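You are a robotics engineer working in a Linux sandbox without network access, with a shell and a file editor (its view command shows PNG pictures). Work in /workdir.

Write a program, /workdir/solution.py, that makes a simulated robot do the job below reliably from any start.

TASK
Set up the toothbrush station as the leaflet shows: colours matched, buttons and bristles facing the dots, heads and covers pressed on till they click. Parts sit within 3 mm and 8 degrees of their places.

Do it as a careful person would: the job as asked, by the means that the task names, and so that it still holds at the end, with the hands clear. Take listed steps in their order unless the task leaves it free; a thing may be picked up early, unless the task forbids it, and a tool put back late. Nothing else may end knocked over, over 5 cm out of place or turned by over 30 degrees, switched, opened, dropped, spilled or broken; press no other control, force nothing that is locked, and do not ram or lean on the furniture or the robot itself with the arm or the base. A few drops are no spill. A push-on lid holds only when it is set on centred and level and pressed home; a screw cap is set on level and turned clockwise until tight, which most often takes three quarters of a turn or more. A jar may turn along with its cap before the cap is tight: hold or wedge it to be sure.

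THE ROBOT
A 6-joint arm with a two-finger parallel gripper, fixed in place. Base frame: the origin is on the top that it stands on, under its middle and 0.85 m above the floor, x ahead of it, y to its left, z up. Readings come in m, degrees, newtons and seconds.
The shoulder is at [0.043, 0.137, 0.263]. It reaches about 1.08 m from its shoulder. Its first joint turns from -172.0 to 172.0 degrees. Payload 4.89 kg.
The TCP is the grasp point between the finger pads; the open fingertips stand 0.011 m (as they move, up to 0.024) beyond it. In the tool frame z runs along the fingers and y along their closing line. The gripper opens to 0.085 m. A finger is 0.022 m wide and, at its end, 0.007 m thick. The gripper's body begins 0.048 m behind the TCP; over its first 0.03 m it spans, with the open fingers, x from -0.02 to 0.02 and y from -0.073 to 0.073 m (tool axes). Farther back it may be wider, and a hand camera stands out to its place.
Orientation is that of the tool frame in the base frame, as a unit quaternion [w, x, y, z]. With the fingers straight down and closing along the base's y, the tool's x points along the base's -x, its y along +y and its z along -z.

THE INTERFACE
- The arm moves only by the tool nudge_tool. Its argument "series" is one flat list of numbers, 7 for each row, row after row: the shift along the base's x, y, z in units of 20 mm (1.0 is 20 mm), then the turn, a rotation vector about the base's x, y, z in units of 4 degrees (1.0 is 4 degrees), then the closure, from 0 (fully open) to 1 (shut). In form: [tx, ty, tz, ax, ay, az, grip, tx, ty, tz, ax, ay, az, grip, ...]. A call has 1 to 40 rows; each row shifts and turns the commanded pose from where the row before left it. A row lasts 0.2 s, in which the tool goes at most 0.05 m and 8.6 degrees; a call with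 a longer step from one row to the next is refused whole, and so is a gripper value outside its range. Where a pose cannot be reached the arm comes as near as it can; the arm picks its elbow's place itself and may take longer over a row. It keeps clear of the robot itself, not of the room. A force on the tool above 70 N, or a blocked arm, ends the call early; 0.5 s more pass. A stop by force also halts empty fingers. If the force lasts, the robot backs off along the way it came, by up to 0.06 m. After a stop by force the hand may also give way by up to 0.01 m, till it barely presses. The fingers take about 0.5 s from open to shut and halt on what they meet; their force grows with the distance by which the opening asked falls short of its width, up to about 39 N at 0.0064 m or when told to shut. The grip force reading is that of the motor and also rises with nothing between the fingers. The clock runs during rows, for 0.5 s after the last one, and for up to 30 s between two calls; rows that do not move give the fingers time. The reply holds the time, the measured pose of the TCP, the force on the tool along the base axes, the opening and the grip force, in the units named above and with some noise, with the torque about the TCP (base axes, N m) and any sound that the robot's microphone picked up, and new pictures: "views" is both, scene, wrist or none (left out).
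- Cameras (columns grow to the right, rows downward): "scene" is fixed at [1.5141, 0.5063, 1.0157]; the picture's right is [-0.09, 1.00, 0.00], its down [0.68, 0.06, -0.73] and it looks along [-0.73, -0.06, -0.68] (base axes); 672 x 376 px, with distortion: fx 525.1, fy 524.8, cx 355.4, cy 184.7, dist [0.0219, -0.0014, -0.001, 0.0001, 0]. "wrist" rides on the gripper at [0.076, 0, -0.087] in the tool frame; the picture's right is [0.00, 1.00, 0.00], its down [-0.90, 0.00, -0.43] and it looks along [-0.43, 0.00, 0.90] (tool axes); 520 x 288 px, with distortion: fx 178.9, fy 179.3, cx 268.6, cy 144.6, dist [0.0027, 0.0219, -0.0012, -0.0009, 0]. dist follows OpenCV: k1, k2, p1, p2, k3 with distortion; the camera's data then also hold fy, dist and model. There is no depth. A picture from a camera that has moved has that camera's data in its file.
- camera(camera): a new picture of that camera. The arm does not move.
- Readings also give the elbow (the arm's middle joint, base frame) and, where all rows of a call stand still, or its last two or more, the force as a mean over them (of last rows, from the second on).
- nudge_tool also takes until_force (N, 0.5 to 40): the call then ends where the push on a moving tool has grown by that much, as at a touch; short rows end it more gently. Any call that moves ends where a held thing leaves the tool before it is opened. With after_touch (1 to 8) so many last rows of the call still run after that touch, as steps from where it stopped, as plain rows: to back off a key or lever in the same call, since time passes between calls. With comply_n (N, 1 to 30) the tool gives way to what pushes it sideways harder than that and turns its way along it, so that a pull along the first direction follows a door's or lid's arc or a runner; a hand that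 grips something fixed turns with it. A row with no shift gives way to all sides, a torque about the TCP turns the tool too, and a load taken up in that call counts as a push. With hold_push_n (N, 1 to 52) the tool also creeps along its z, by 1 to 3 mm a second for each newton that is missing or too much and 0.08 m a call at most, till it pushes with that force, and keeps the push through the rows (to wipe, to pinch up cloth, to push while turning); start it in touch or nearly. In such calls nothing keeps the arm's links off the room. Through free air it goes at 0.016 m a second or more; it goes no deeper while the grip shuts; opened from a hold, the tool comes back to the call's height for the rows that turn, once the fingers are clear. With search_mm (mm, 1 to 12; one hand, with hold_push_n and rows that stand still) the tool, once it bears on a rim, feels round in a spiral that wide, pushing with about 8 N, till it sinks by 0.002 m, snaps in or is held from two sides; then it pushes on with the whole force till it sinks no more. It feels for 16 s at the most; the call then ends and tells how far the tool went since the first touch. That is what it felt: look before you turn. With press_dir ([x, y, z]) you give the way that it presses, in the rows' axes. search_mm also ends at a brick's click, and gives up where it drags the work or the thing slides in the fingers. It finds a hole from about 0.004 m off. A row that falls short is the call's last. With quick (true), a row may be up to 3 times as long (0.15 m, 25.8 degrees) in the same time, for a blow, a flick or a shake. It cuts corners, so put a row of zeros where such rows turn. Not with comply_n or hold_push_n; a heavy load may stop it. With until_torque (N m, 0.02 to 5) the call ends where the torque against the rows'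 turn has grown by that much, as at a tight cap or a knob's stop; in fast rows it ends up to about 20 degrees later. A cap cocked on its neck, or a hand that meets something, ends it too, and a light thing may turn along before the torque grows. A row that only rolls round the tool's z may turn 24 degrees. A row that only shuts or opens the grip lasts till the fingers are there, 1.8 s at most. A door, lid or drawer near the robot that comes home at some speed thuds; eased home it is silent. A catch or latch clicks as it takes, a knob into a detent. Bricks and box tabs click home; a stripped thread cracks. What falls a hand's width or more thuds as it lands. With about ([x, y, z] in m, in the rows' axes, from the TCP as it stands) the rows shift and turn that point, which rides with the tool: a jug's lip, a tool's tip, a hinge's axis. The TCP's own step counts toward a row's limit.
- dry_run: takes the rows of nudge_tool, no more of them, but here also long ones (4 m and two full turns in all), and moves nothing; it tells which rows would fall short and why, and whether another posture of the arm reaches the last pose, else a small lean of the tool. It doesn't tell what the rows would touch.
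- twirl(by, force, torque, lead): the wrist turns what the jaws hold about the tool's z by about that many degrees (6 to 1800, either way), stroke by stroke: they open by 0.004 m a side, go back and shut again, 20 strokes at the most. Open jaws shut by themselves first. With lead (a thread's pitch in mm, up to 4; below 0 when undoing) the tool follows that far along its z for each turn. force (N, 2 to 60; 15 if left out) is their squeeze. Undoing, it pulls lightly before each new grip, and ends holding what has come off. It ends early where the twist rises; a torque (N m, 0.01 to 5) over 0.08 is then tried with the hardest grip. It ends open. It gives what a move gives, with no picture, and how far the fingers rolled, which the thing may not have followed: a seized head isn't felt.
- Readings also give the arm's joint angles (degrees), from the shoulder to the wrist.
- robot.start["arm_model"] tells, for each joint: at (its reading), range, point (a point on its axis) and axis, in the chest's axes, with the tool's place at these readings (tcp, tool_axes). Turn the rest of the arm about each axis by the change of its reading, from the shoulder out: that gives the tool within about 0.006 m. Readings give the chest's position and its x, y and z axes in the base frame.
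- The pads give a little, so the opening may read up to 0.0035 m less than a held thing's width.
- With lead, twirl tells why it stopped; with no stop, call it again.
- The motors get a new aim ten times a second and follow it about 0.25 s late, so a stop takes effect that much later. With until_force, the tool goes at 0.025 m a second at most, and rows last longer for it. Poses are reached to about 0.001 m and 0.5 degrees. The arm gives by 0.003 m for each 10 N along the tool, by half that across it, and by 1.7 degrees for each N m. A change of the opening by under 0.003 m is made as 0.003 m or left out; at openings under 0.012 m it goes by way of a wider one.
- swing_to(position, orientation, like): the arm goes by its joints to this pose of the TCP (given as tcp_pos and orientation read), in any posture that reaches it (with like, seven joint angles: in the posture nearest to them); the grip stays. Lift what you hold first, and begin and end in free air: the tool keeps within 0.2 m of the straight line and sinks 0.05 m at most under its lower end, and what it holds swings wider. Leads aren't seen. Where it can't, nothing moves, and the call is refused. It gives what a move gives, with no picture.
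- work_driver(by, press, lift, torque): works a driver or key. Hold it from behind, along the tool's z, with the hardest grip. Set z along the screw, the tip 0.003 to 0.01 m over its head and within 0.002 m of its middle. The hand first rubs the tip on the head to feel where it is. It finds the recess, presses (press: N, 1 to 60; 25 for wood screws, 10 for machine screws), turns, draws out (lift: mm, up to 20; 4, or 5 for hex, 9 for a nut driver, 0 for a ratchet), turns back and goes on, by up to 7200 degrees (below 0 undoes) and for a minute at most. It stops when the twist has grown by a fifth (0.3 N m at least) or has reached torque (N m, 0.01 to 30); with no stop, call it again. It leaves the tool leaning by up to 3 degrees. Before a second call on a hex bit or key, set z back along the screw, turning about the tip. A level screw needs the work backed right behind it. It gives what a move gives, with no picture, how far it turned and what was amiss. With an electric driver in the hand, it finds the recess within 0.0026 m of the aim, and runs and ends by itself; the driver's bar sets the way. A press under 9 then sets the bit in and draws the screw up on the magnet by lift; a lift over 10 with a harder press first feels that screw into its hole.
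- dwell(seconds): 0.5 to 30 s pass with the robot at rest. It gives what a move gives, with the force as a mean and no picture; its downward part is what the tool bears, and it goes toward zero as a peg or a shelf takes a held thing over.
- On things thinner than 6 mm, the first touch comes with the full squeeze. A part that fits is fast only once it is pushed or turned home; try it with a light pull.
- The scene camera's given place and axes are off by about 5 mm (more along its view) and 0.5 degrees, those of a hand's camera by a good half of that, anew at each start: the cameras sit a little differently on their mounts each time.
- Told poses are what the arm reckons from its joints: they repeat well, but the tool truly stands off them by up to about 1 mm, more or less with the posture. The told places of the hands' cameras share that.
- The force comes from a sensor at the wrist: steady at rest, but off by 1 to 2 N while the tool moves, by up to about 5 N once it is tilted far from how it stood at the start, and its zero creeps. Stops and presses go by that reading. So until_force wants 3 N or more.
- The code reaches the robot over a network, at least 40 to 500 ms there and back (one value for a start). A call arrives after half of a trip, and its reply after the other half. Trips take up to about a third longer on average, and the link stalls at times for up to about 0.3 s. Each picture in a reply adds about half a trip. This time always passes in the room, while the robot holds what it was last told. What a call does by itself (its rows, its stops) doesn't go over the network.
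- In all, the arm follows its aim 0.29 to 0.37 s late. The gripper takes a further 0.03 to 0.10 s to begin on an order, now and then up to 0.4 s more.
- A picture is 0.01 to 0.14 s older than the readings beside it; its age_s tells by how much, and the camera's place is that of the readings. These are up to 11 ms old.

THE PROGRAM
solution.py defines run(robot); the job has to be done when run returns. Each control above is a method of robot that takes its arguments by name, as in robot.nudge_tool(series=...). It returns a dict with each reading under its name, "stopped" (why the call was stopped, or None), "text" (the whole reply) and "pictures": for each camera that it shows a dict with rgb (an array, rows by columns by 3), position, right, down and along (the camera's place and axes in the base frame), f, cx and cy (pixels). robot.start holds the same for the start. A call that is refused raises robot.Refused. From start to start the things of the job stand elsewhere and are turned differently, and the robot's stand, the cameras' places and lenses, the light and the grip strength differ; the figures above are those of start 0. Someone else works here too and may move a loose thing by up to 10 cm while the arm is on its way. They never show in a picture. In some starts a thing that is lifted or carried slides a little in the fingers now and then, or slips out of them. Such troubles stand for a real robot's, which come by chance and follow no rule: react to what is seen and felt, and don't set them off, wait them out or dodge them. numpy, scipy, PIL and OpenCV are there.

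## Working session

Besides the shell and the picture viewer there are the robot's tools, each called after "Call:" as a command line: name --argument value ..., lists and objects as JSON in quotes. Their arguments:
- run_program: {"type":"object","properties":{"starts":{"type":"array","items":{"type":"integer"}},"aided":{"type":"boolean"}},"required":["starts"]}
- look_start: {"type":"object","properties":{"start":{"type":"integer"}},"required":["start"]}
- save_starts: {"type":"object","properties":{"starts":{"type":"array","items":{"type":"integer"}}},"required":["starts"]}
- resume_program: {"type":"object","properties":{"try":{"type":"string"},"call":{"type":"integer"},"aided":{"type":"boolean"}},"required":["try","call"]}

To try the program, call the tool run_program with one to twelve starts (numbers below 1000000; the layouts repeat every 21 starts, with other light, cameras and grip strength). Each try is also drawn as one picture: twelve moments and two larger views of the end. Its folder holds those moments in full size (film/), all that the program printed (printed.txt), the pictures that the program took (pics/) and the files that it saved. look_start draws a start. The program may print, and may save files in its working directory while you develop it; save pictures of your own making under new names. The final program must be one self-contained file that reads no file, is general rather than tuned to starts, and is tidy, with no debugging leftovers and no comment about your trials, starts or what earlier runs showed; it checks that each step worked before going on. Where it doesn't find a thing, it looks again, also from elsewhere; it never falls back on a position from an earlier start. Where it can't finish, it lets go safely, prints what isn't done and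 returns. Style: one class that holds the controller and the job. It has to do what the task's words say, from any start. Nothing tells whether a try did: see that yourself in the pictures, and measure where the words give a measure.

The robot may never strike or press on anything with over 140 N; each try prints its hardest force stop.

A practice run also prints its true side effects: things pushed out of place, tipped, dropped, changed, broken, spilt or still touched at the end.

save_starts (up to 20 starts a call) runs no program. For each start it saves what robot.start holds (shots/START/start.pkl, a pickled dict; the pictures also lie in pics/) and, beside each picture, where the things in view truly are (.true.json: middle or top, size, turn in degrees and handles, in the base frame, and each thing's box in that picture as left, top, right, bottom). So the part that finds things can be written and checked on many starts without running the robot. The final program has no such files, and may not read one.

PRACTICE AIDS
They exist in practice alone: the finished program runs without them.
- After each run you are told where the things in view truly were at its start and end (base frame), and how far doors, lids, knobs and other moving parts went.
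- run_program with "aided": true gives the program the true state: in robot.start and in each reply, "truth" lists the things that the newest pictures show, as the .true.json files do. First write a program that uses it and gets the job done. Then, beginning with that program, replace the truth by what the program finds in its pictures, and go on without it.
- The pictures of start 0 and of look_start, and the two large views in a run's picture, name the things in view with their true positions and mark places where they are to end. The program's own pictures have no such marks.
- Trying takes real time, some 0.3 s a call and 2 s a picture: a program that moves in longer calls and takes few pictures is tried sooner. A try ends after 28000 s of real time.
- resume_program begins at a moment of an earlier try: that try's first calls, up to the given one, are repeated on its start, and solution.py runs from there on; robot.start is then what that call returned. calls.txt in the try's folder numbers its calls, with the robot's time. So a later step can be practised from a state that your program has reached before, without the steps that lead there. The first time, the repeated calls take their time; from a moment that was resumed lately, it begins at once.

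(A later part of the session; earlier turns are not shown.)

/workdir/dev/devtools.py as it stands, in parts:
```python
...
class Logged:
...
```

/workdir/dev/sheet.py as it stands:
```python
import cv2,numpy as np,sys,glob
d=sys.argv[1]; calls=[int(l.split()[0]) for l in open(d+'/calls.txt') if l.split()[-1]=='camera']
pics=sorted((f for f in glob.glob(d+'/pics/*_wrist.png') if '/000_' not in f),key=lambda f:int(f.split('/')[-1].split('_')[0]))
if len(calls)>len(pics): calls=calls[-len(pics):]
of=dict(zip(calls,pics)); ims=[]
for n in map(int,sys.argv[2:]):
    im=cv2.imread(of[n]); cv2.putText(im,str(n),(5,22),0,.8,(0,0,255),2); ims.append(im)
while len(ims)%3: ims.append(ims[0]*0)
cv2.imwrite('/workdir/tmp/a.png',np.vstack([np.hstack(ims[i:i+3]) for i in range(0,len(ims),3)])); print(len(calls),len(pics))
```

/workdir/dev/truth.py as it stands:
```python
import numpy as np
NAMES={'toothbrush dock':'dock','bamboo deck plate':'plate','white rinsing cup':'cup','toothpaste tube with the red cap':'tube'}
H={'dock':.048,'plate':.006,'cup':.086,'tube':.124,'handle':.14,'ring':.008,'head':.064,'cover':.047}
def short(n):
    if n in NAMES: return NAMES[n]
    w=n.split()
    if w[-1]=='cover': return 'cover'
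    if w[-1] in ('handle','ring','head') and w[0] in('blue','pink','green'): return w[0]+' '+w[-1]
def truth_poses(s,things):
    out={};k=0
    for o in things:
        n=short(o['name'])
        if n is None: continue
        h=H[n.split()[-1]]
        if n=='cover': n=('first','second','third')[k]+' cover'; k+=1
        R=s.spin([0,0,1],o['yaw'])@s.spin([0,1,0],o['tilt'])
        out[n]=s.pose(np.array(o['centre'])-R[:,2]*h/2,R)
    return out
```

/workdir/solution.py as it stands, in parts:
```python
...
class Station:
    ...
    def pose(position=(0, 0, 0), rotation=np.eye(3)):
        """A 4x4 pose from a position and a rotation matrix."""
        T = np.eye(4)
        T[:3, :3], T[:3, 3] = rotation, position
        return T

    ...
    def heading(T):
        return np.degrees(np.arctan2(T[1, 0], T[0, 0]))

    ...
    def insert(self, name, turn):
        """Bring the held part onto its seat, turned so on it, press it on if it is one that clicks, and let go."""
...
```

```bash
cd /workdir; awk '{ if (NR>1) printf "%s:%s:%.1f ", $1, substr($4,1,1), $2-p; p=$2}' runs/035_start201/calls.txt | fold -w 200 | head -8; echo; cat dev/devtools.py | head -60; ls runs/035_start201/film
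```

```text
2:n:5.1 3:c:0.3 4:n:3.0 5:c:0.3 6:n:5.7 7:c:0.3 8:n:4.0 9:c:0.4 10:n:5.2 11:c:0.3 12:n:7.0 13:c:0.4 14:n:38.7 15:c:0.3 16:n:4.7 17:c:0.3 18:n:4.0 19:c:0.3 20:n:4.8 21:c:0.3 22:n:4.8 23:c:0.4 24:n:4.8 
25:c:0.3 26:n:4.7 27:c:0.3 28:n:5.0 29:c:0.3 30:n:2.4 31:n:7.0 32:c:0.3 33:n:2.7 34:n:2.3 35:n:2.8 36:n:2.3 37:n:2.2 38:n:2.5 39:c:0.3 40:n:6.4 41:c:0.3 42:n:6.4 43:c:0.3 44:n:4.6 45:c:0.3 46:n:2.7 47
:n:2.3 48:n:1.6 49:n:2.2 50:n:1.8 51:n:1.6 52:n:2.3 53:c:0.3 54:n:4.2 55:c:0.3 56:n:5.7 57:c:0.3 58:n:5.8 59:c:0.3 60:n:2.2 61:n:3.1 62:c:0.3 63:n:2.9 64:n:3.0 65:n:1.7 66:n:2.2 67:n:2.5 68:c:0.4 69:n
:6.5 70:c:0.3 71:n:2.6 72:n:2.3 73:n:1.9 74:n:1.2 75:n:1.6 76:n:1.5 77:n:1.2 78:n:1.6 79:n:1.6 80:n:1.2 81:n:1.6 82:n:2.5 83:n:1.6 84:n:2.3 85:n:1.8 86:n:1.8 87:n:2.6 88:c:0.3 89:n:4.2 90:c:0.3 91:n:5
.5 92:c:0.3 93:n:7.0 94:c:0.3 95:n:3.4 96:c:0.3 97:n:2.4 98:n:8.7 99:c:0.3 100:n:2.9 101:n:2.2 102:n:3.0 103:n:1.7 104:n:1.4 105:n:1.4 106:n:1.5 107:n:1.6 108:n:2.2 109:n:2.4 110:c:0.3 111:n:8.0 112:c
:0.3 113:n:2.6 114:n:2.3 115:n:1.6 116:n:2.2 117:n:2.0 118:n:1.8 119:n:3.3 120:c:0.3 121:n:4.0 122:c:0.4 123:n:5.8 124:c:0.3 125:n:6.9 126:c:0.3 127:n:2.8 128:c:0.3 129:n:3.8 130:n:1.8 131:n:6.7 132:c
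:0.3 133:n:2.7 134:n:2.8 135:n:1.8 136:n:2.2 137:n:2.4 138:c:0.3 139:n:7.6 140:c:0.4 141:n:3.0 142:n:2.2 143:n:2.0 144:n:1.6 145:n:2.3 146:n:1.8 147:n:1.9 148:n:2.8 149:c:0.4 150:n:3.8 151:c:0.3 152:n
:3.3 153:c:0.3 154:n:4.0 155:c:0.3 156:n:3.9 157:c:0.3 158:n:6.6 159:c:0.4 160:n:7.1 161:c:0.3 162:n:4.8 163:c:0.3 164:n:2.5 165:n:5.7 166:c:0.3 167:n:2.7 168:n:2.3 169:n:3.0 170:n:1.6 171:n:2.2 172:n

import numpy as np,pickle,time,sys
from truth import *
np.set_printoptions(precision=1,suppress=True,linewidth=200)
def setup(s,P):
    s.poses=P; hd=round(s.heading(P['plate'])/45)*45; c=sum(P[k+' ring'][:3,3] for k in ('blue','pink','green'))/3; B=s.upright([0,0,0],hd)
    v=(c@B[:3,1]+P['plate'][:3,3]@B[:3,1])/2+0.085; u=(P['plate'][:3,3]@B[:3,0]+c@B[:3,0])/2-0.675
    s.bench=s.upright(s.apply(B,[u,v,0]),hd)
    s.fixtures['leaflet']=[(s.bench@s.pose([.68,.165,.135],s.spin([1,0,0],-26)),np.array([.225,.015,.16]),False)]
    s.fixtures['clutter']=[(s.bench@s.pose([.3,.25,.08]),np.array([.17,.16,.08]),False)]
    P['tray']=P['plate']@s.pose([.042,.035,0]); P['tray'][2,3]=0
    P['rack']=s.upright(c*[1,1,0],s.heading(P['blue ring']))@s.pose([0,.06,0]); P['dock'][2,3]=0
def d6(s,A,B):
    """A relative to B, mm and degrees, in B's axes"""
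    from scipy.spatial.transform import Rotation
    D=np.linalg.inv(B)@A; return np.r_[D[:3,3]*1000,Rotation.from_matrix(D[:3,:3]).as_rotvec(degrees=True)]
class Logged:
    def __init__(s,r): s.r=r; s.start=r.start; s.Refused=r.Refused; s.n=0; s.f=open('calls.log','w'); s.last=None
    def __getattr__(s,k):
        def call(**a):
            x=getattr(s.r,k)(**a); s.n+=1; s.last=x
            if k=='camera': print(s.n,'cam',file=s.f,flush=True); return x
            known=('time_s','tcp_pos','orient','ft_','finger_','joint','elbow','chest','mean force','stopped')
            extra=[l for l in x['text'].splitlines() if not l.startswith(known)]
            print(s.n,x['time_s'],len(a.get('series',[]))//7,{q:v for q,v in a.items() if q!='series'} or '',x['tcp_pos'],'F',x['ft_force'],x.get('mean force',''),'g',x['finger_gap'],x['finger_force'],(x['stopped'] or '')[:70],extra or '',file=s.f,flush=True)
            return x
        return call
def save(s,n,tag=''):
    pickle.dump({k:v for k,v in s.__dict__.items() if k not in('robot','models') and not callable(v)},open(f'ck_{n}.pkl','wb')); print(f'[{n}] {tag}')
def restore(s,path):
    d=pickle.load(open(path,'rb'))
    for k in('reading','tool','gap'): d.pop(k,None)
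    s.__dict__.update(d)
00_0s.png
01_77s.png
02_117s.png
03_170s.png
04_248s.png
05_349s.png
06_545s.png
07_752s.png
08_976s.png
09_1141s.png
10_1335s.png
11_1534s.png
v3 run 030: 11/12 (192 failed: plate slipped twice, hid a cover). v4: look past plate's nearer end, keep loads over worktop, hidden small parts may stay lost. tmp/final_v4.py; used starts up to 209
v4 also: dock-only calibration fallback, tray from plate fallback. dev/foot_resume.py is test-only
```

View /workdir/runs/035_start201/film.png

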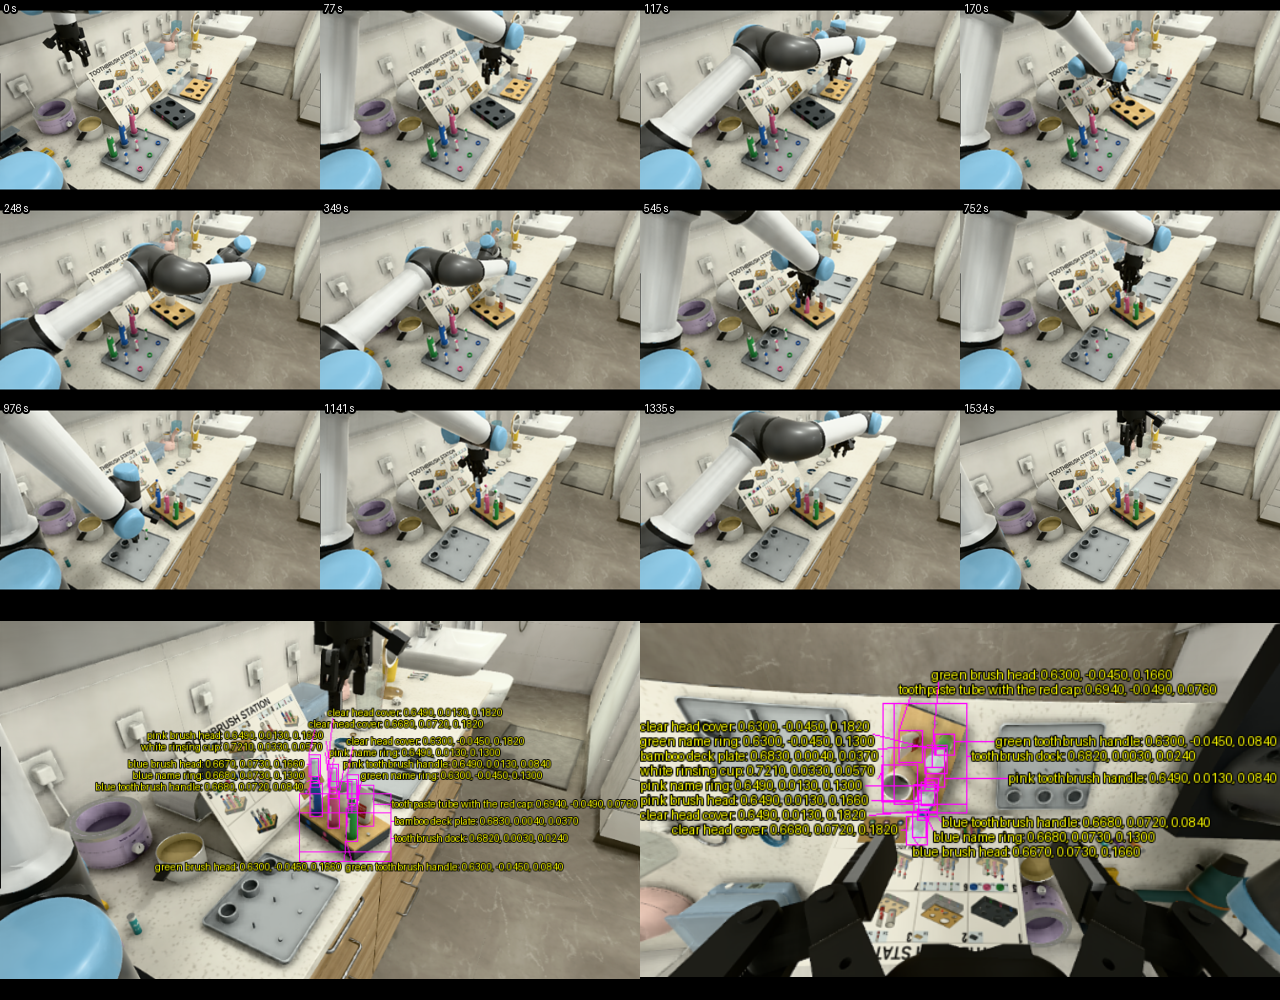

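```bash
cd /workdir
cat > dev/foot_log.py <<'EOF'


import sys, pickle, copy
sys.path.insert(0, '/workdir/dev')
from devtools import Logged


class Watch(Logged):
    def __getattr__(s, k):
        inner = Logged.__getattr__(s, k)
        def call(**a):
            x = inner(**a)
            f, names = sys._getframe(1), []
            while f and len(names) < 7:
                names.append(f.f_code.co_name); f = f.f_back
            print('     ', '<'.join(names), getattr(getattr(s, 'st', None), 'held', None), file=s.f, flush=True)
            return x
        return call


class Log(Station):
    def say(s, *a): print('  #', *a, file=s.robot.f, flush=True)
    def examine(s, name, views):
        r = super().examine(name, views); s.say('examine', name, r, round(s.last.share, 2), s.last.count); return r
    def refine(s, *a, **k):
        s.last = super().refine(*a, **k); return s.last
    def gone(s, name, views):
        r = super().gone(name, views)
        if r: s.say('gone', name, round(s.last.share, 2), s.last.count)
        return r
    def orient(s, name, T, views):
        f = super().orient(name, T, views)
        if sys._getframe(1).f_code.co_name == 'locate': s.say('locate', name, round(f.share, 2), f.count, (f.pose[:3, 3] * 1000).round(1), round(s.heading(f.pose), 1))
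        return f
    def detect(s, name, views, area):
        f = super().detect(name, views, area); s.say('detect', name, f and (round(f.share, 2), f.count, (f.pose[:3, 3] * 1000).round(1))); return f
    def search(s, *w):
        s.say('search', s.lost, w); return super().search(*w)
    def touch(s, T):
        r = super().touch(T); s.say('touch', s.held, round(r * 1000, 1)); return r


def run(robot):
    w = Watch(robot); w.st = None
    w.st = Log(w); w.st.run()
EOF
head -n -2 tmp/final_v4.py > tmp/body.py; tail -3 tmp/body.py; cat tmp/body.py dev/foot_log.py > solution.py; python3 -c "import ast;ast.parse(open('solution.py').read())"
```

```text
        self.travel(self.pose(self.apply(self.bench, [-0.1, -0.2, 0.4]), self.hand(self.heading(self.bench) + 90)))
```

Call:
run_program --starts '[197,201]'

```text
start 197: the program ran to its end; ended at 1701 s after 703 calls; force stops 0; side effects: none; picture: runs/036_start197/film.png
truly, at the start (base frame, m): toothbrush dock middle [0.707, -0.05, 0.024], turned -89.0 degrees; bamboo deck plate middle [0.946, -0.069, 0.021], turned 1.0 degrees; blue toothbrush handle middle [0.401, 0.014, 0.076], turned -4.0 degrees; blue name ring middle [0.462, -0.111, 0.01], turned -4.0 degrees; pink toothbrush handle middle [0.471, 0.009, 0.076], turned -4.0 degrees; pink name ring middle [0.323, -0.101, 0.01], turned -4.0 degrees; green toothbrush handle middle [0.331, 0.019, 0.076], turned -4.0 degrees; green name ring middle [0.392, -0.106, 0.01], turned -4.0 degrees; white rinsing cup middle [1.104, 0.006, 0.049], turned 176.0 degrees; toothpaste tube with the red cap middle [1.096, -0.084, 0.068], turned 1.0 degrees; blue brush head middle [0.327, -0.041, 0.038], turned -4.0 degrees; clear head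 cover middle [0.871, 0.04, 0.03], turned 1.0 degrees; pink brush head middle [0.397, -0.046, 0.038], turned -4.0 degrees; clear head cover middle [1.034, 0.094, 0.013], turned -179.0 degrees; green brush head middle [0.467, -0.051, 0.038], turned -4.0 degrees; clear head cover middle [0.971, 0.041, 0.03], turned 1.0 degrees
truly, at the end (base frame, m): toothbrush dock middle [0.707, -0.05, 0.024], turned -89.0 degrees; bamboo deck plate middle [0.707, -0.05, 0.037], turned -89.0 degrees; blue toothbrush handle middle [0.671, 0.012, 0.084], turned -88.0 degrees; blue name ring middle [0.671, 0.012, 0.13], turned -6.0 degrees; pink toothbrush handle middle [0.673, -0.05, 0.084], turned -90.0 degrees; pink name ring middle [0.673, -0.05, 0.13], turned 8.0 degrees; green toothbrush handle middle [0.674, -0.112, 0.084], turned -88.0 degrees; green name ring middle [0.673, -0.112, 0.13], turned -51.0 degrees; white rinsing cup middle [0.734, -0.009, 0.057], turned -148.0 degrees; toothpaste tube with the red cap middle [0.736, -0.094, 0.076], turned -88.0 degrees; blue brush head middle [0.671, 0.012, 0.166], turned -88.0 degrees; clear head cover middle [0.674, -0.112, 0.182], turned -7.0 degrees; pink brush head middle [0.673, -0.05, 0.166], turned -90.0 degrees; clear head cover middle [0.671, 0.012, 0.182], turned -104.0 degrees; green brush head middle [0.673, -0.112, 0.166], turned -89.0 degrees; clear head cover middle [0.673, -0.05, 0.182], turned -13.0 degrees
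Setback: the arm was stopped on its way: stopped in row 4: the held thing left the tool; the commanded pose is now the measured one
The toothbrush station is set up.

start 201: the program ran to its end; ended at 1423 s after 575 calls; force stops 0; side effects: none; picture: runs/036_start201/film.png
truly, at the start (base frame, m): toothbrush dock middle [0.685, 0.003, 0.024], turned -109.0 degrees; bamboo deck plate middle [0.939, -0.027, 0.021], turned -1.0 degrees; blue toothbrush handle middle [0.408, 0.081, 0.076], turned 2.0 degrees; blue name ring middle [0.482, -0.036, 0.01], turned 2.0 degrees; pink toothbrush handle middle [0.478, 0.083, 0.076], turned 2.0 degrees; pink name ring middle [0.343, -0.042, 0.01], turned 2.0 degrees; green toothbrush handle middle [0.338, 0.078, 0.076], turned 2.0 degrees; green name ring middle [0.413, -0.039, 0.01], turned 2.0 degrees; white rinsing cup middle [1.087, 0.054, 0.049], turned -1.0 degrees; toothpaste tube with the red cap middle [1.089, -0.046, 0.068], turned -1.0 degrees; blue brush head middle [0.34, 0.018, 0.038], turned 2.0 degrees; clear head cover middle [0.868, 0.083, 0.03], turned -1.0 degrees; pink brush head middle [0.41, 0.02, 0.038], turned 2.0 degrees; clear head cover middle [1.102, 0.157, 0.013], turned 94.0 degrees; green brush head middle [0.48, 0.023, 0.038], turned 2.0 degrees; clear head cover middle [0.968, 0.082, 0.03], turned -1.0 degrees
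truly, at the end (base frame, m): toothbrush dock middle [0.685, 0.003, 0.024], turned -109.0 degrees; bamboo deck plate middle [0.686, 0.003, 0.037], turned -109.0 degrees; blue toothbrush handle middle [0.672, 0.073, 0.084], turned -107.0 degrees; blue name ring middle [0.672, 0.073, 0.13], turned 12.0 degrees; pink toothbrush handle middle [0.653, 0.014, 0.084], turned -108.0 degrees; pink name ring middle [0.653, 0.014, 0.13], turned 12.0 degrees; green toothbrush handle middle [0.633, -0.045, 0.084], turned -108.0 degrees; green name ring middle [0.633, -0.045, 0.13], turned 20.0 degrees; white rinsing cup middle [0.725, 0.032, 0.057], turned 23.0 degrees; toothpaste tube with the red cap middle [0.697, -0.049, 0.076], turned -108.0 degrees; blue brush head middle [0.672, 0.073, 0.166], turned -108.0 degrees; clear head cover middle [0.633, -0.045, 0.182], turned -16.0 degrees; pink brush head middle [0.653, 0.014, 0.166], turned -109.0 degrees; clear head cover middle [0.672, 0.073, 0.182], turned 138.0 degrees; green brush head middle [0.633, -0.045, 0.166], turned -109.0 degrees; clear head cover middle [0.653, 0.014, 0.182], turned -2.0 degrees
The toothbrush station is set up.
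```

```bash
cd /workdir; cat > solution.py <<'EOF'
def run(robot):
    print(robot.start["text"][:420])
EOF
grep -n "touch\|stopped" runs/036_start197/calls.log | cut -c1-190 | head -40
```

```text
100:40 132.6 24  [0.9072, -0.0674, 0.1203] F [0.4, 0.2, -0.6]  g 0.0 26.0 stopped in row 4: the held thing left the tool; the commanded pose is  
192:75 232.0 8 {'until_force': 4} [0.735, -0.0577, 0.0714] F [-0.1, -0.4, -1.3]  g 0.042 35.2 stopped in row 2: the force on the tool changed by as much as was aske 
193:      follow<glide<touch<touch<lower<feel_in<insert plate
194:  # touch plate 16.6
199:78 236.6 9 {'until_force': 4} [0.736, -0.0576, 0.0678] F [0.3, -0.8, -1.7]  g 0.042 35.4 stopped in row 4: the force on the tool changed by as much as was aske 
200:      follow<glide<touch<touch<feel_in<insert<install plate
201:  # touch plate 12.9
206:81 241.0 8 {'until_force': 4} [0.7341, -0.0576, 0.0702] F [0.0, -0.3, -0.8]  g 0.042 35.6 stopped in row 3: the force on the tool changed by as much as was aske 
207:      follow<glide<touch<touch<feel_in<insert<install plate
208:  # touch plate 15.5
213:84 245.4 8 {'until_force': 4} [0.7341, -0.059, 0.0703] F [0.0, 0.1, -1.1]  g 0.042 35.7 stopped in row 3: the force on the tool changed by as much as was aske 
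214:      follow<glide<touch<touch<feel_in<insert<install plate
215:  # touch plate 15.4
220:87 249.9 8 {'until_force': 4} [0.7352, -0.0573, 0.0697] F [0.3, -0.5, -0.5]  g 0.042 35.5 stopped in row 3: the force on the tool changed by as much as was aske 
221:      follow<glide<touch<touch<feel_in<insert<install plate
222:  # touch plate 14.8
227:90 254.3 8 {'until_force': 4} [0.7338, -0.0588, 0.0694] F [-0.1, 0.0, -0.5]  g 0.042 35.7 stopped in row 3: the force on the tool changed by as much as was aske 
228:      follow<glide<touch<touch<feel_in<insert<install plate
229:  # touch plate 14.5
234:93 259.3 8 {'until_force': 4} [0.7374, -0.0578, 0.0598] F [-0.2, -0.1, -0.9]  g 0.042 35.8 stopped in row 6: the force on the tool changed by as much as was aske 
235:      follow<glide<touch<touch<feel_in<insert<install plate
236:  # touch plate 4.9
293:120 321.8 11 {'until_force': 4} [0.7278, -0.0128, 0.1051] F [0.7, 0.2, -0.4]  g 0.056 35.5 stopped in row 6: the force on the tool changed by as much as was aske 
294:      follow<glide<touch<touch<lower<feel_in<insert cup
295:  # touch cup 17.7
300:123 326.2 9 {'until_force': 4} [0.729, -0.0117, 0.1064] F [1.0, 1.3, 0.0]  g 0.056 36.5 stopped in row 3: the force on the tool changed by as much as was aske 
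301:      follow<glide<touch<touch<feel_in<insert<install cup
302:  # touch cup 19.0
307:126 330.7 9 {'until_force': 4} [0.7273, -0.0126, 0.1051] F [1.0, 0.5, -0.9]  g 0.056 35.1 stopped in row 4: the force on the tool changed by as much as was aske 
308:      follow<glide<touch<touch<feel_in<insert<install cup
309:  # touch cup 17.7
314:129 336.1 9 {'until_force': 4} [0.7282, -0.0128, 0.0874] F [0.9, 0.9, 0.8]  g 0.056 35.6 stopped in row 8: the force on the tool changed by as much as was aske 
315:      follow<glide<touch<touch<feel_in<insert<install cup
316:  # touch cup 0.0
387:163 419.2 11 {'until_force': 4} [0.7339, -0.0861, 0.0955] F [0.1, -1.2, -1.3]  g 0.0213 17.8 stopped in row 9: the force on the tool changed by as much as was aske 
388:      follow<glide<touch<touch<lower<feel_in<insert tube
389:  # touch tube 4.4
449:192 482.6 11 {'until_force': 4} [0.7356, -0.0942, 0.1272] F [-0.3, 0.0, -0.3]  g 0.014 18.8 stopped in row 10: the force on the tool changed by as much as was ask 
450:      follow<glide<touch<touch<lower<feel_in<insert tube
451:  # touch tube 0.2
```

Call:
resume_program --try "035_start197" --call 147

```text
start 197: the program ran to its end; ended at 398 s after 0 calls; force stops 0; side effects: ts cover pink is still touched; picture: runs/037_start197/film.png
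truly, at the start (base frame, m): toothbrush dock middle [0.707, -0.05, 0.024], turned -89.0 degrees; bamboo deck plate middle [0.946, -0.069, 0.021], turned 1.0 degrees; blue toothbrush handle middle [0.401, 0.014, 0.076], turned -4.0 degrees; blue name ring middle [0.462, -0.111, 0.01], turned -4.0 degrees; pink toothbrush handle middle [0.471, 0.009, 0.076], turned -4.0 degrees; pink name ring middle [0.323, -0.101, 0.01], turned -4.0 degrees; green toothbrush handle middle [0.331, 0.019, 0.076], turned -4.0 degrees; green name ring middle [0.392, -0.106, 0.01], turned -4.0 degrees; white rinsing cup middle [1.104, 0.006, 0.049], turned 176.0 degrees; toothpaste tube with the red cap middle [1.096, -0.084, 0.068], turned 1.0 degrees; blue brush head middle [0.327, -0.041, 0.038], turned -4.0 degrees; clear head cover middle [0.871, 0.04, 0.03], turned 1.0 degrees; pink brush head middle [0.397, -0.046, 0.038], turned -4.0 degrees; clear head cover middle [1.034, 0.094, 0.013], turned -179.0 degrees; green brush head middle [0.467, -0.051, 0.038], turned -4.0 degrees; clear head cover middle [0.971, 0.041, 0.03], turned 1.0 degrees
truly, at the end (base frame, m): toothbrush dock middle [0.707, -0.05, 0.024], turned -89.0 degrees; bamboo deck plate middle [0.707, -0.05, 0.037], turned -89.0 degrees; blue toothbrush handle middle [0.401, 0.014, 0.076], turned -4.0 degrees; blue name ring middle [0.462, -0.111, 0.01], turned -4.0 degrees; pink toothbrush handle middle [0.471, 0.009, 0.076], turned -4.0 degrees; green toothbrush handle middle [0.331, 0.019, 0.076], turned -4.0 degrees; white rinsing cup middle [0.734, -0.01, 0.057], turned -154.0 degrees; toothpaste tube with the red cap middle [0.736, -0.094, 0.076], turned -90.0 degrees; blue brush head middle [0.327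, -0.041, 0.038], turned -4.0 degrees; clear head cover middle [0.872, 0.04, 0.03], turned 1.0 degrees; pink brush head middle [0.397, -0.046, 0.038], turned -4.0 degrees; clear head cover middle [0.914, 0.003, 0.031], turned -95.0 degrees; green brush head middle [0.467, -0.051, 0.038], turned -4.0 degrees; clear head cover middle [0.972, 0.041, 0.03], turned 1.0 degrees; grey cup tray middle [0.987, -0.035, 0.011], turned 1.0 degrees; skin care unit top drawer middle [1.066, 0.045, -0.143], slid to 0.0 (shut 0.0, open 0.39)
truly, parts that move: skin care unit top drawer slides from 0 (shut) to 390 (open) mm: 0 at the start, 0 to 0 on the way, 0 at the end
time_s: 397.6
tcp_pos: [0.9115, -0.0224, 0.0527]
orientation: [-0.361, 0.622, 0.57, 0.396]
ft_force: [-0.4, 1.3, 2.6]
ft_torque: [-0.22, 0.03, -0.21]
finger_gap: 0.0235
finger_force: 36.1
joint angles: [-25.0, 76.2, 0.0, 36.3, 76.5, 31.6, 49.3]
elbow: [0.4372, -0.1681, 0.3639]
joints allow a turn about the tool's z of: [120.0, -220.0]
chest position: [0.0002, -0.0, 0.2629]
chest axes: [[1.0, 0.0, 0.0], [0.0, 1.0, 0.0
```

Call:
resume_program --try "035_start197" --call 546

```text
start 197: the program ran to its end; ended at 1392 s after 0 calls; force stops 1, the hardest at 78 N; side effects: none; picture: runs/038_start197/film.png
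truly, at the start (base frame, m): toothbrush dock middle [0.707, -0.05, 0.024], turned -89.0 degrees; bamboo deck plate middle [0.946, -0.069, 0.021], turned 1.0 degrees; blue toothbrush handle middle [0.401, 0.014, 0.076], turned -4.0 degrees; blue name ring middle [0.462, -0.111, 0.01], turned -4.0 degrees; pink toothbrush handle middle [0.471, 0.009, 0.076], turned -4.0 degrees; pink name ring middle [0.323, -0.101, 0.01], turned -4.0 degrees; green toothbrush handle middle [0.331, 0.019, 0.076], turned -4.0 degrees; green name ring middle [0.392, -0.106, 0.01], turned -4.0 degrees; white rinsing cup middle [1.104, 0.006, 0.049], turned 176.0 degrees; toothpaste tube with the red cap middle [1.096, -0.084, 0.068], turned 1.0 degrees; blue brush head middle [0.327, -0.041, 0.038], turned -4.0 degrees; clear head cover middle [0.871, 0.04, 0.03], turned 1.0 degrees; pink brush head middle [0.397, -0.046, 0.038], turned -4.0 degrees; clear head cover middle [1.034, 0.094, 0.013], turned -179.0 degrees; green brush head middle [0.467, -0.051, 0.038], turned -4.0 degrees; clear head cover middle [0.971, 0.041, 0.03], turned 1.0 degrees
truly, at the end (base frame, m): toothbrush dock middle [0.707, -0.05, 0.024], turned -89.0 degrees; bamboo deck plate middle [0.707, -0.05, 0.037], turned -89.0 degrees; pink toothbrush handle middle [0.673, -0.05, 0.084], turned -88.0 degrees; pink name ring middle [0.673, -0.051, 0.13], turned 16.0 degrees; green toothbrush handle middle [0.674, -0.112, 0.084], turned -89.0 degrees; green name ring middle [0.674, -0.112, 0.13], turned 70.0 degrees; white rinsing cup middle [0.734, -0.01, 0.057], turned -154.0 degrees; toothpaste tube with the red cap middle [0.736, -0.094, 0.076], turned -90.0 degrees; clear head cover middle [0.674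, -0.112, 0.182], turned -7.0 degrees; pink brush head middle [0.672, -0.05, 0.166], turned -90.0 degrees; green brush head middle [0.674, -0.112, 0.166], turned -89.0 degrees; clear head cover middle [0.673, -0.05, 0.182], turned -13.0 degrees; grey cup tray middle [0.987, -0.035, 0.011], turned 1.0 degrees; toothbrush station leaflet middle [0.68, 0.188, 0.133], turned 0.0 degrees; skin care unit top drawer middle [1.066, 0.045, -0.143], slid to 0.0 (shut 0.0, open 0.39); mouth guard middle [1.08, 0.171, 0.006], turned 0.0 degrees
truly, parts that move: skin care unit top drawer slides from 0 (shut) to 390 (open) mm: 0 at the start, 0 to 0 on the way, 0 at the end; nail care unit top drawer slides from 0 (shut) to 390 (open) mm: 0 at the start, 0 to 0 on the way, 0 at the end
taken
```

Call:
resume_program --try "035_start197" --call 430

```text
start 197: the program ran to its end; ended at 1094 s after 0 calls; force stops 1, the hardest at 78 N; side effects: ts ring green is still touched; ts head green is still touched; picture: runs/039_start197/film.png
truly, at the start (base frame, m): toothbrush dock middle [0.707, -0.05, 0.024], turned -89.0 degrees; bamboo deck plate middle [0.946, -0.069, 0.021], turned 1.0 degrees; blue toothbrush handle middle [0.401, 0.014, 0.076], turned -4.0 degrees; blue name ring middle [0.462, -0.111, 0.01], turned -4.0 degrees; pink toothbrush handle middle [0.471, 0.009, 0.076], turned -4.0 degrees; pink name ring middle [0.323, -0.101, 0.01], turned -4.0 degrees; green toothbrush handle middle [0.331, 0.019, 0.076], turned -4.0 degrees; green name ring middle [0.392, -0.106, 0.01], turned -4.0 degrees; white rinsing cup middle [1.104, 0.006, 0.049], turned 176.0 degrees; toothpaste tube with the red cap middle [1.096, -0.084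, 0.068], turned 1.0 degrees; blue brush head middle [0.327, -0.041, 0.038], turned -4.0 degrees; clear head cover middle [0.871, 0.04, 0.03], turned 1.0 degrees; pink brush head middle [0.397, -0.046, 0.038], turned -4.0 degrees; clear head cover middle [1.034, 0.094, 0.013], turned -179.0 degrees; green brush head middle [0.467, -0.051, 0.038], turned -4.0 degrees; clear head cover middle [0.971, 0.041, 0.03], turned 1.0 degrees
truly, at the end (base frame, m): toothbrush dock middle [0.707, -0.05, 0.024], turned -89.0 degrees; bamboo deck plate middle [0.707, -0.05, 0.037], turned -89.0 degrees; blue toothbrush handle middle [0.671, 0.012, 0.084], turned -88.0 degrees; blue name ring middle [0.671, 0.011, 0.13], turned -8.0 degrees; pink toothbrush handle middle [0.672, -0.05, 0.084], turned -88.0 degrees; pink name ring middle [0.672, -0.05, 0.13], turned 25.0 degrees; green toothbrush handle middle [0.676, -0.113, 0.084], turned -89.0 degrees; green name ring middle [0.677, -0.113, 0.13], turned 69.0 degrees; white rinsing cup middle [0.734, -0.01, 0.057], turned -154.0 degrees; toothpaste tube with the red cap middle [0.736, -0.094, 0.076], turned -90.0 degrees; blue brush head middle [0.671, 0.012, 0.166], turned -89.0 degrees; clear head cover middle [0.876, 0.008, 0.03], turned 0.0 degrees; pink brush head middle [0.672, -0.05, 0.166], turned -90.0 degrees; clear head cover middle [0.913, 0.001, 0.03], turned -95.0 degrees; green brush head middle [0.677, -0.114, 0.166], turned -90.0 degrees; clear head cover middle [0.972, 0.041, 0.03], turned 1.0 degrees
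truly, parts that move: skin care unit top drawer slides from 0 (shut) to 390 (open) mm: 0 at the start, 0 to 0 on the way, 0 at the end; nail care unit top drawer slides from 0 (shut) to 390 (open) mm: 0 at the start, 0 to 0 on the way, 0 at the end
time_s: 1093.8
tcp_pos: [0.6771, -0.1098, 0.1603]
orientation: [0.096, 0.699, 0.702, -0.096]
ft_force: [-4.9, -1.3, 40.0]
mean force: [-3.09, -1.24, 26.6]
ft_torque: [0.07, 0.33, -0.01]
finger_gap: 0.0132
finger_force: 35.6
joint angles: [-16.7, 28.6, 0.0, 101.2, 134.4, 104.9, 72.5]
elbow: [0.257, -0.0521, 0.636]
joints allow a turn about the tool's z of: [100.0, -240.0]
chest position: [0.0, -0.0, 0.2629]
chest axes
```

```bash
cd /workdir; wc -l solution.py tmp/final_v4.py; ls runs | tail -6; python dev/sheet.py runs/035_start197 361 363 375 393 395 407 425 427 438
```

```text
    2 solution.py
 1755 tmp/final_v4.py
 1757 total
035_start213
036_start197
036_start201
037_start197
038_start197
039_start197
156 156
```

View /workdir/tmp/a.png

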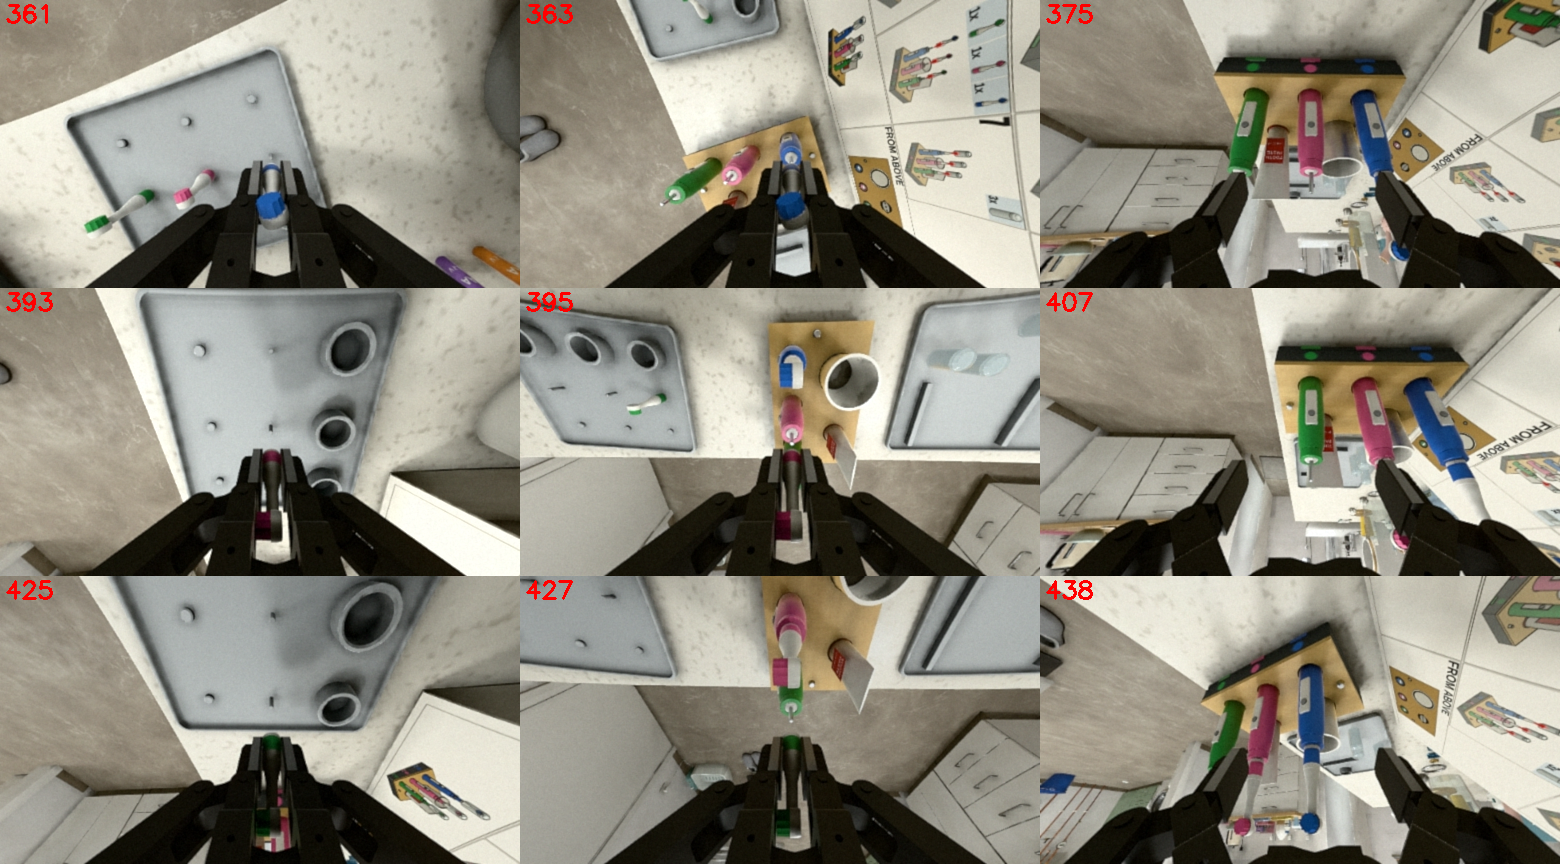

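Call:
resume_program --try "035_start197" --call 366

```text
start 197: the program ran to its end; ended at 937 s after 0 calls; force stops 0; side effects: ts head blue is still touched; picture: runs/040_start197/film.png
truly, at the start (base frame, m): toothbrush dock middle [0.707, -0.05, 0.024], turned -89.0 degrees; bamboo deck plate middle [0.946, -0.069, 0.021], turned 1.0 degrees; blue toothbrush handle middle [0.401, 0.014, 0.076], turned -4.0 degrees; blue name ring middle [0.462, -0.111, 0.01], turned -4.0 degrees; pink toothbrush handle middle [0.471, 0.009, 0.076], turned -4.0 degrees; pink name ring middle [0.323, -0.101, 0.01], turned -4.0 degrees; green toothbrush handle middle [0.331, 0.019, 0.076], turned -4.0 degrees; green name ring middle [0.392, -0.106, 0.01], turned -4.0 degrees; white rinsing cup middle [1.104, 0.006, 0.049], turned 176.0 degrees; toothpaste tube with the red cap middle [1.096, -0.084, 0.068], turned 1.0 degrees; blue brush head middle [0.327, -0.041, 0.038], turned -4.0 degrees; clear head cover middle [0.871, 0.04, 0.03], turned 1.0 degrees; pink brush head middle [0.397, -0.046, 0.038], turned -4.0 degrees; clear head cover middle [1.034, 0.094, 0.013], turned -179.0 degrees; green brush head middle [0.467, -0.051, 0.038], turned -4.0 degrees; clear head cover middle [0.971, 0.041, 0.03], turned 1.0 degrees
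truly, at the end (base frame, m): toothbrush dock middle [0.707, -0.05, 0.024], turned -89.0 degrees; bamboo deck plate middle [0.707, -0.05, 0.037], turned -89.0 degrees; blue toothbrush handle middle [0.672, 0.012, 0.087], turned -88.0 degrees; blue name ring middle [0.672, 0.013, 0.133], turned -3.0 degrees; pink toothbrush handle middle [0.672, -0.05, 0.084], turned -89.0 degrees; pink name ring middle [0.672, -0.05, 0.13], turned 24.0 degrees; green toothbrush handle middle [0.674, -0.112, 0.084], turned -84.0 degrees; green name ring middle [0.676, -0.112, 0.134], turned 75.0 degrees; white rinsing cup middle [0.734, -0.01, 0.057], turned -154.0 degrees; toothpaste tube with the red cap middle [0.736, -0.094, 0.076], turned -90.0 degrees; blue brush head middle [0.67, 0.013, 0.179], turned -92.0 degrees; clear head cover middle [0.876, 0.008, 0.03], turned 0.0 degrees; pink brush head middle [0.397, -0.046, 0.038], turned -4.0 degrees; clear head cover middle [0.913, 0.001, 0.03], turned -95.0 degrees; green brush head middle [0.467, -0.051, 0.038], turned -4.0 degrees; clear head cover middle [0.972, 0.041, 0.03], turned 1.0 degrees
truly, parts that move: skin care unit top drawer slides from 0 (shut) to 390 (open) mm: 0 at the start, 0 to 0 on the way, 0 at the end; nail care unit top drawer slides from 0 (shut) to 390 (open) mm: 0 at the start, 0 to 0 on the way, 0 at the end
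time_s: 936.3
tcp_pos: [0.6759, 0.0109, 0.1855]
orientation: [-0.133, 0.148, 0.98, 0.019]
ft_force: [-0.9, -1.2, -1.8]
ft_torque: [0.15, -0.14, -0.08]
finger_gap: 0.0132
finger_force: 36.1
joint angles: [-12.1, 31.2, 0.0, 86.3, 102.1, 88.7, 5.0]
elbow: [0.2772, -0.0391, 0.6259]
joints allow a turn about the tool's z of: [170.0, -180.0]
chest position: [0.0002, -0.0, 0.2629]
chest axes: [[1.0, 0.0, 0.0], [0.0, 1.0, 0.
```

```bash
cd /workdir; cat > solution.py <<'EOF'
def run(robot):
    print("\n".join(l for l in robot.start["text"].splitlines() if not l.startswith(("chest", "elbow", "joint"))))
EOF
```

```text
(no output)
```

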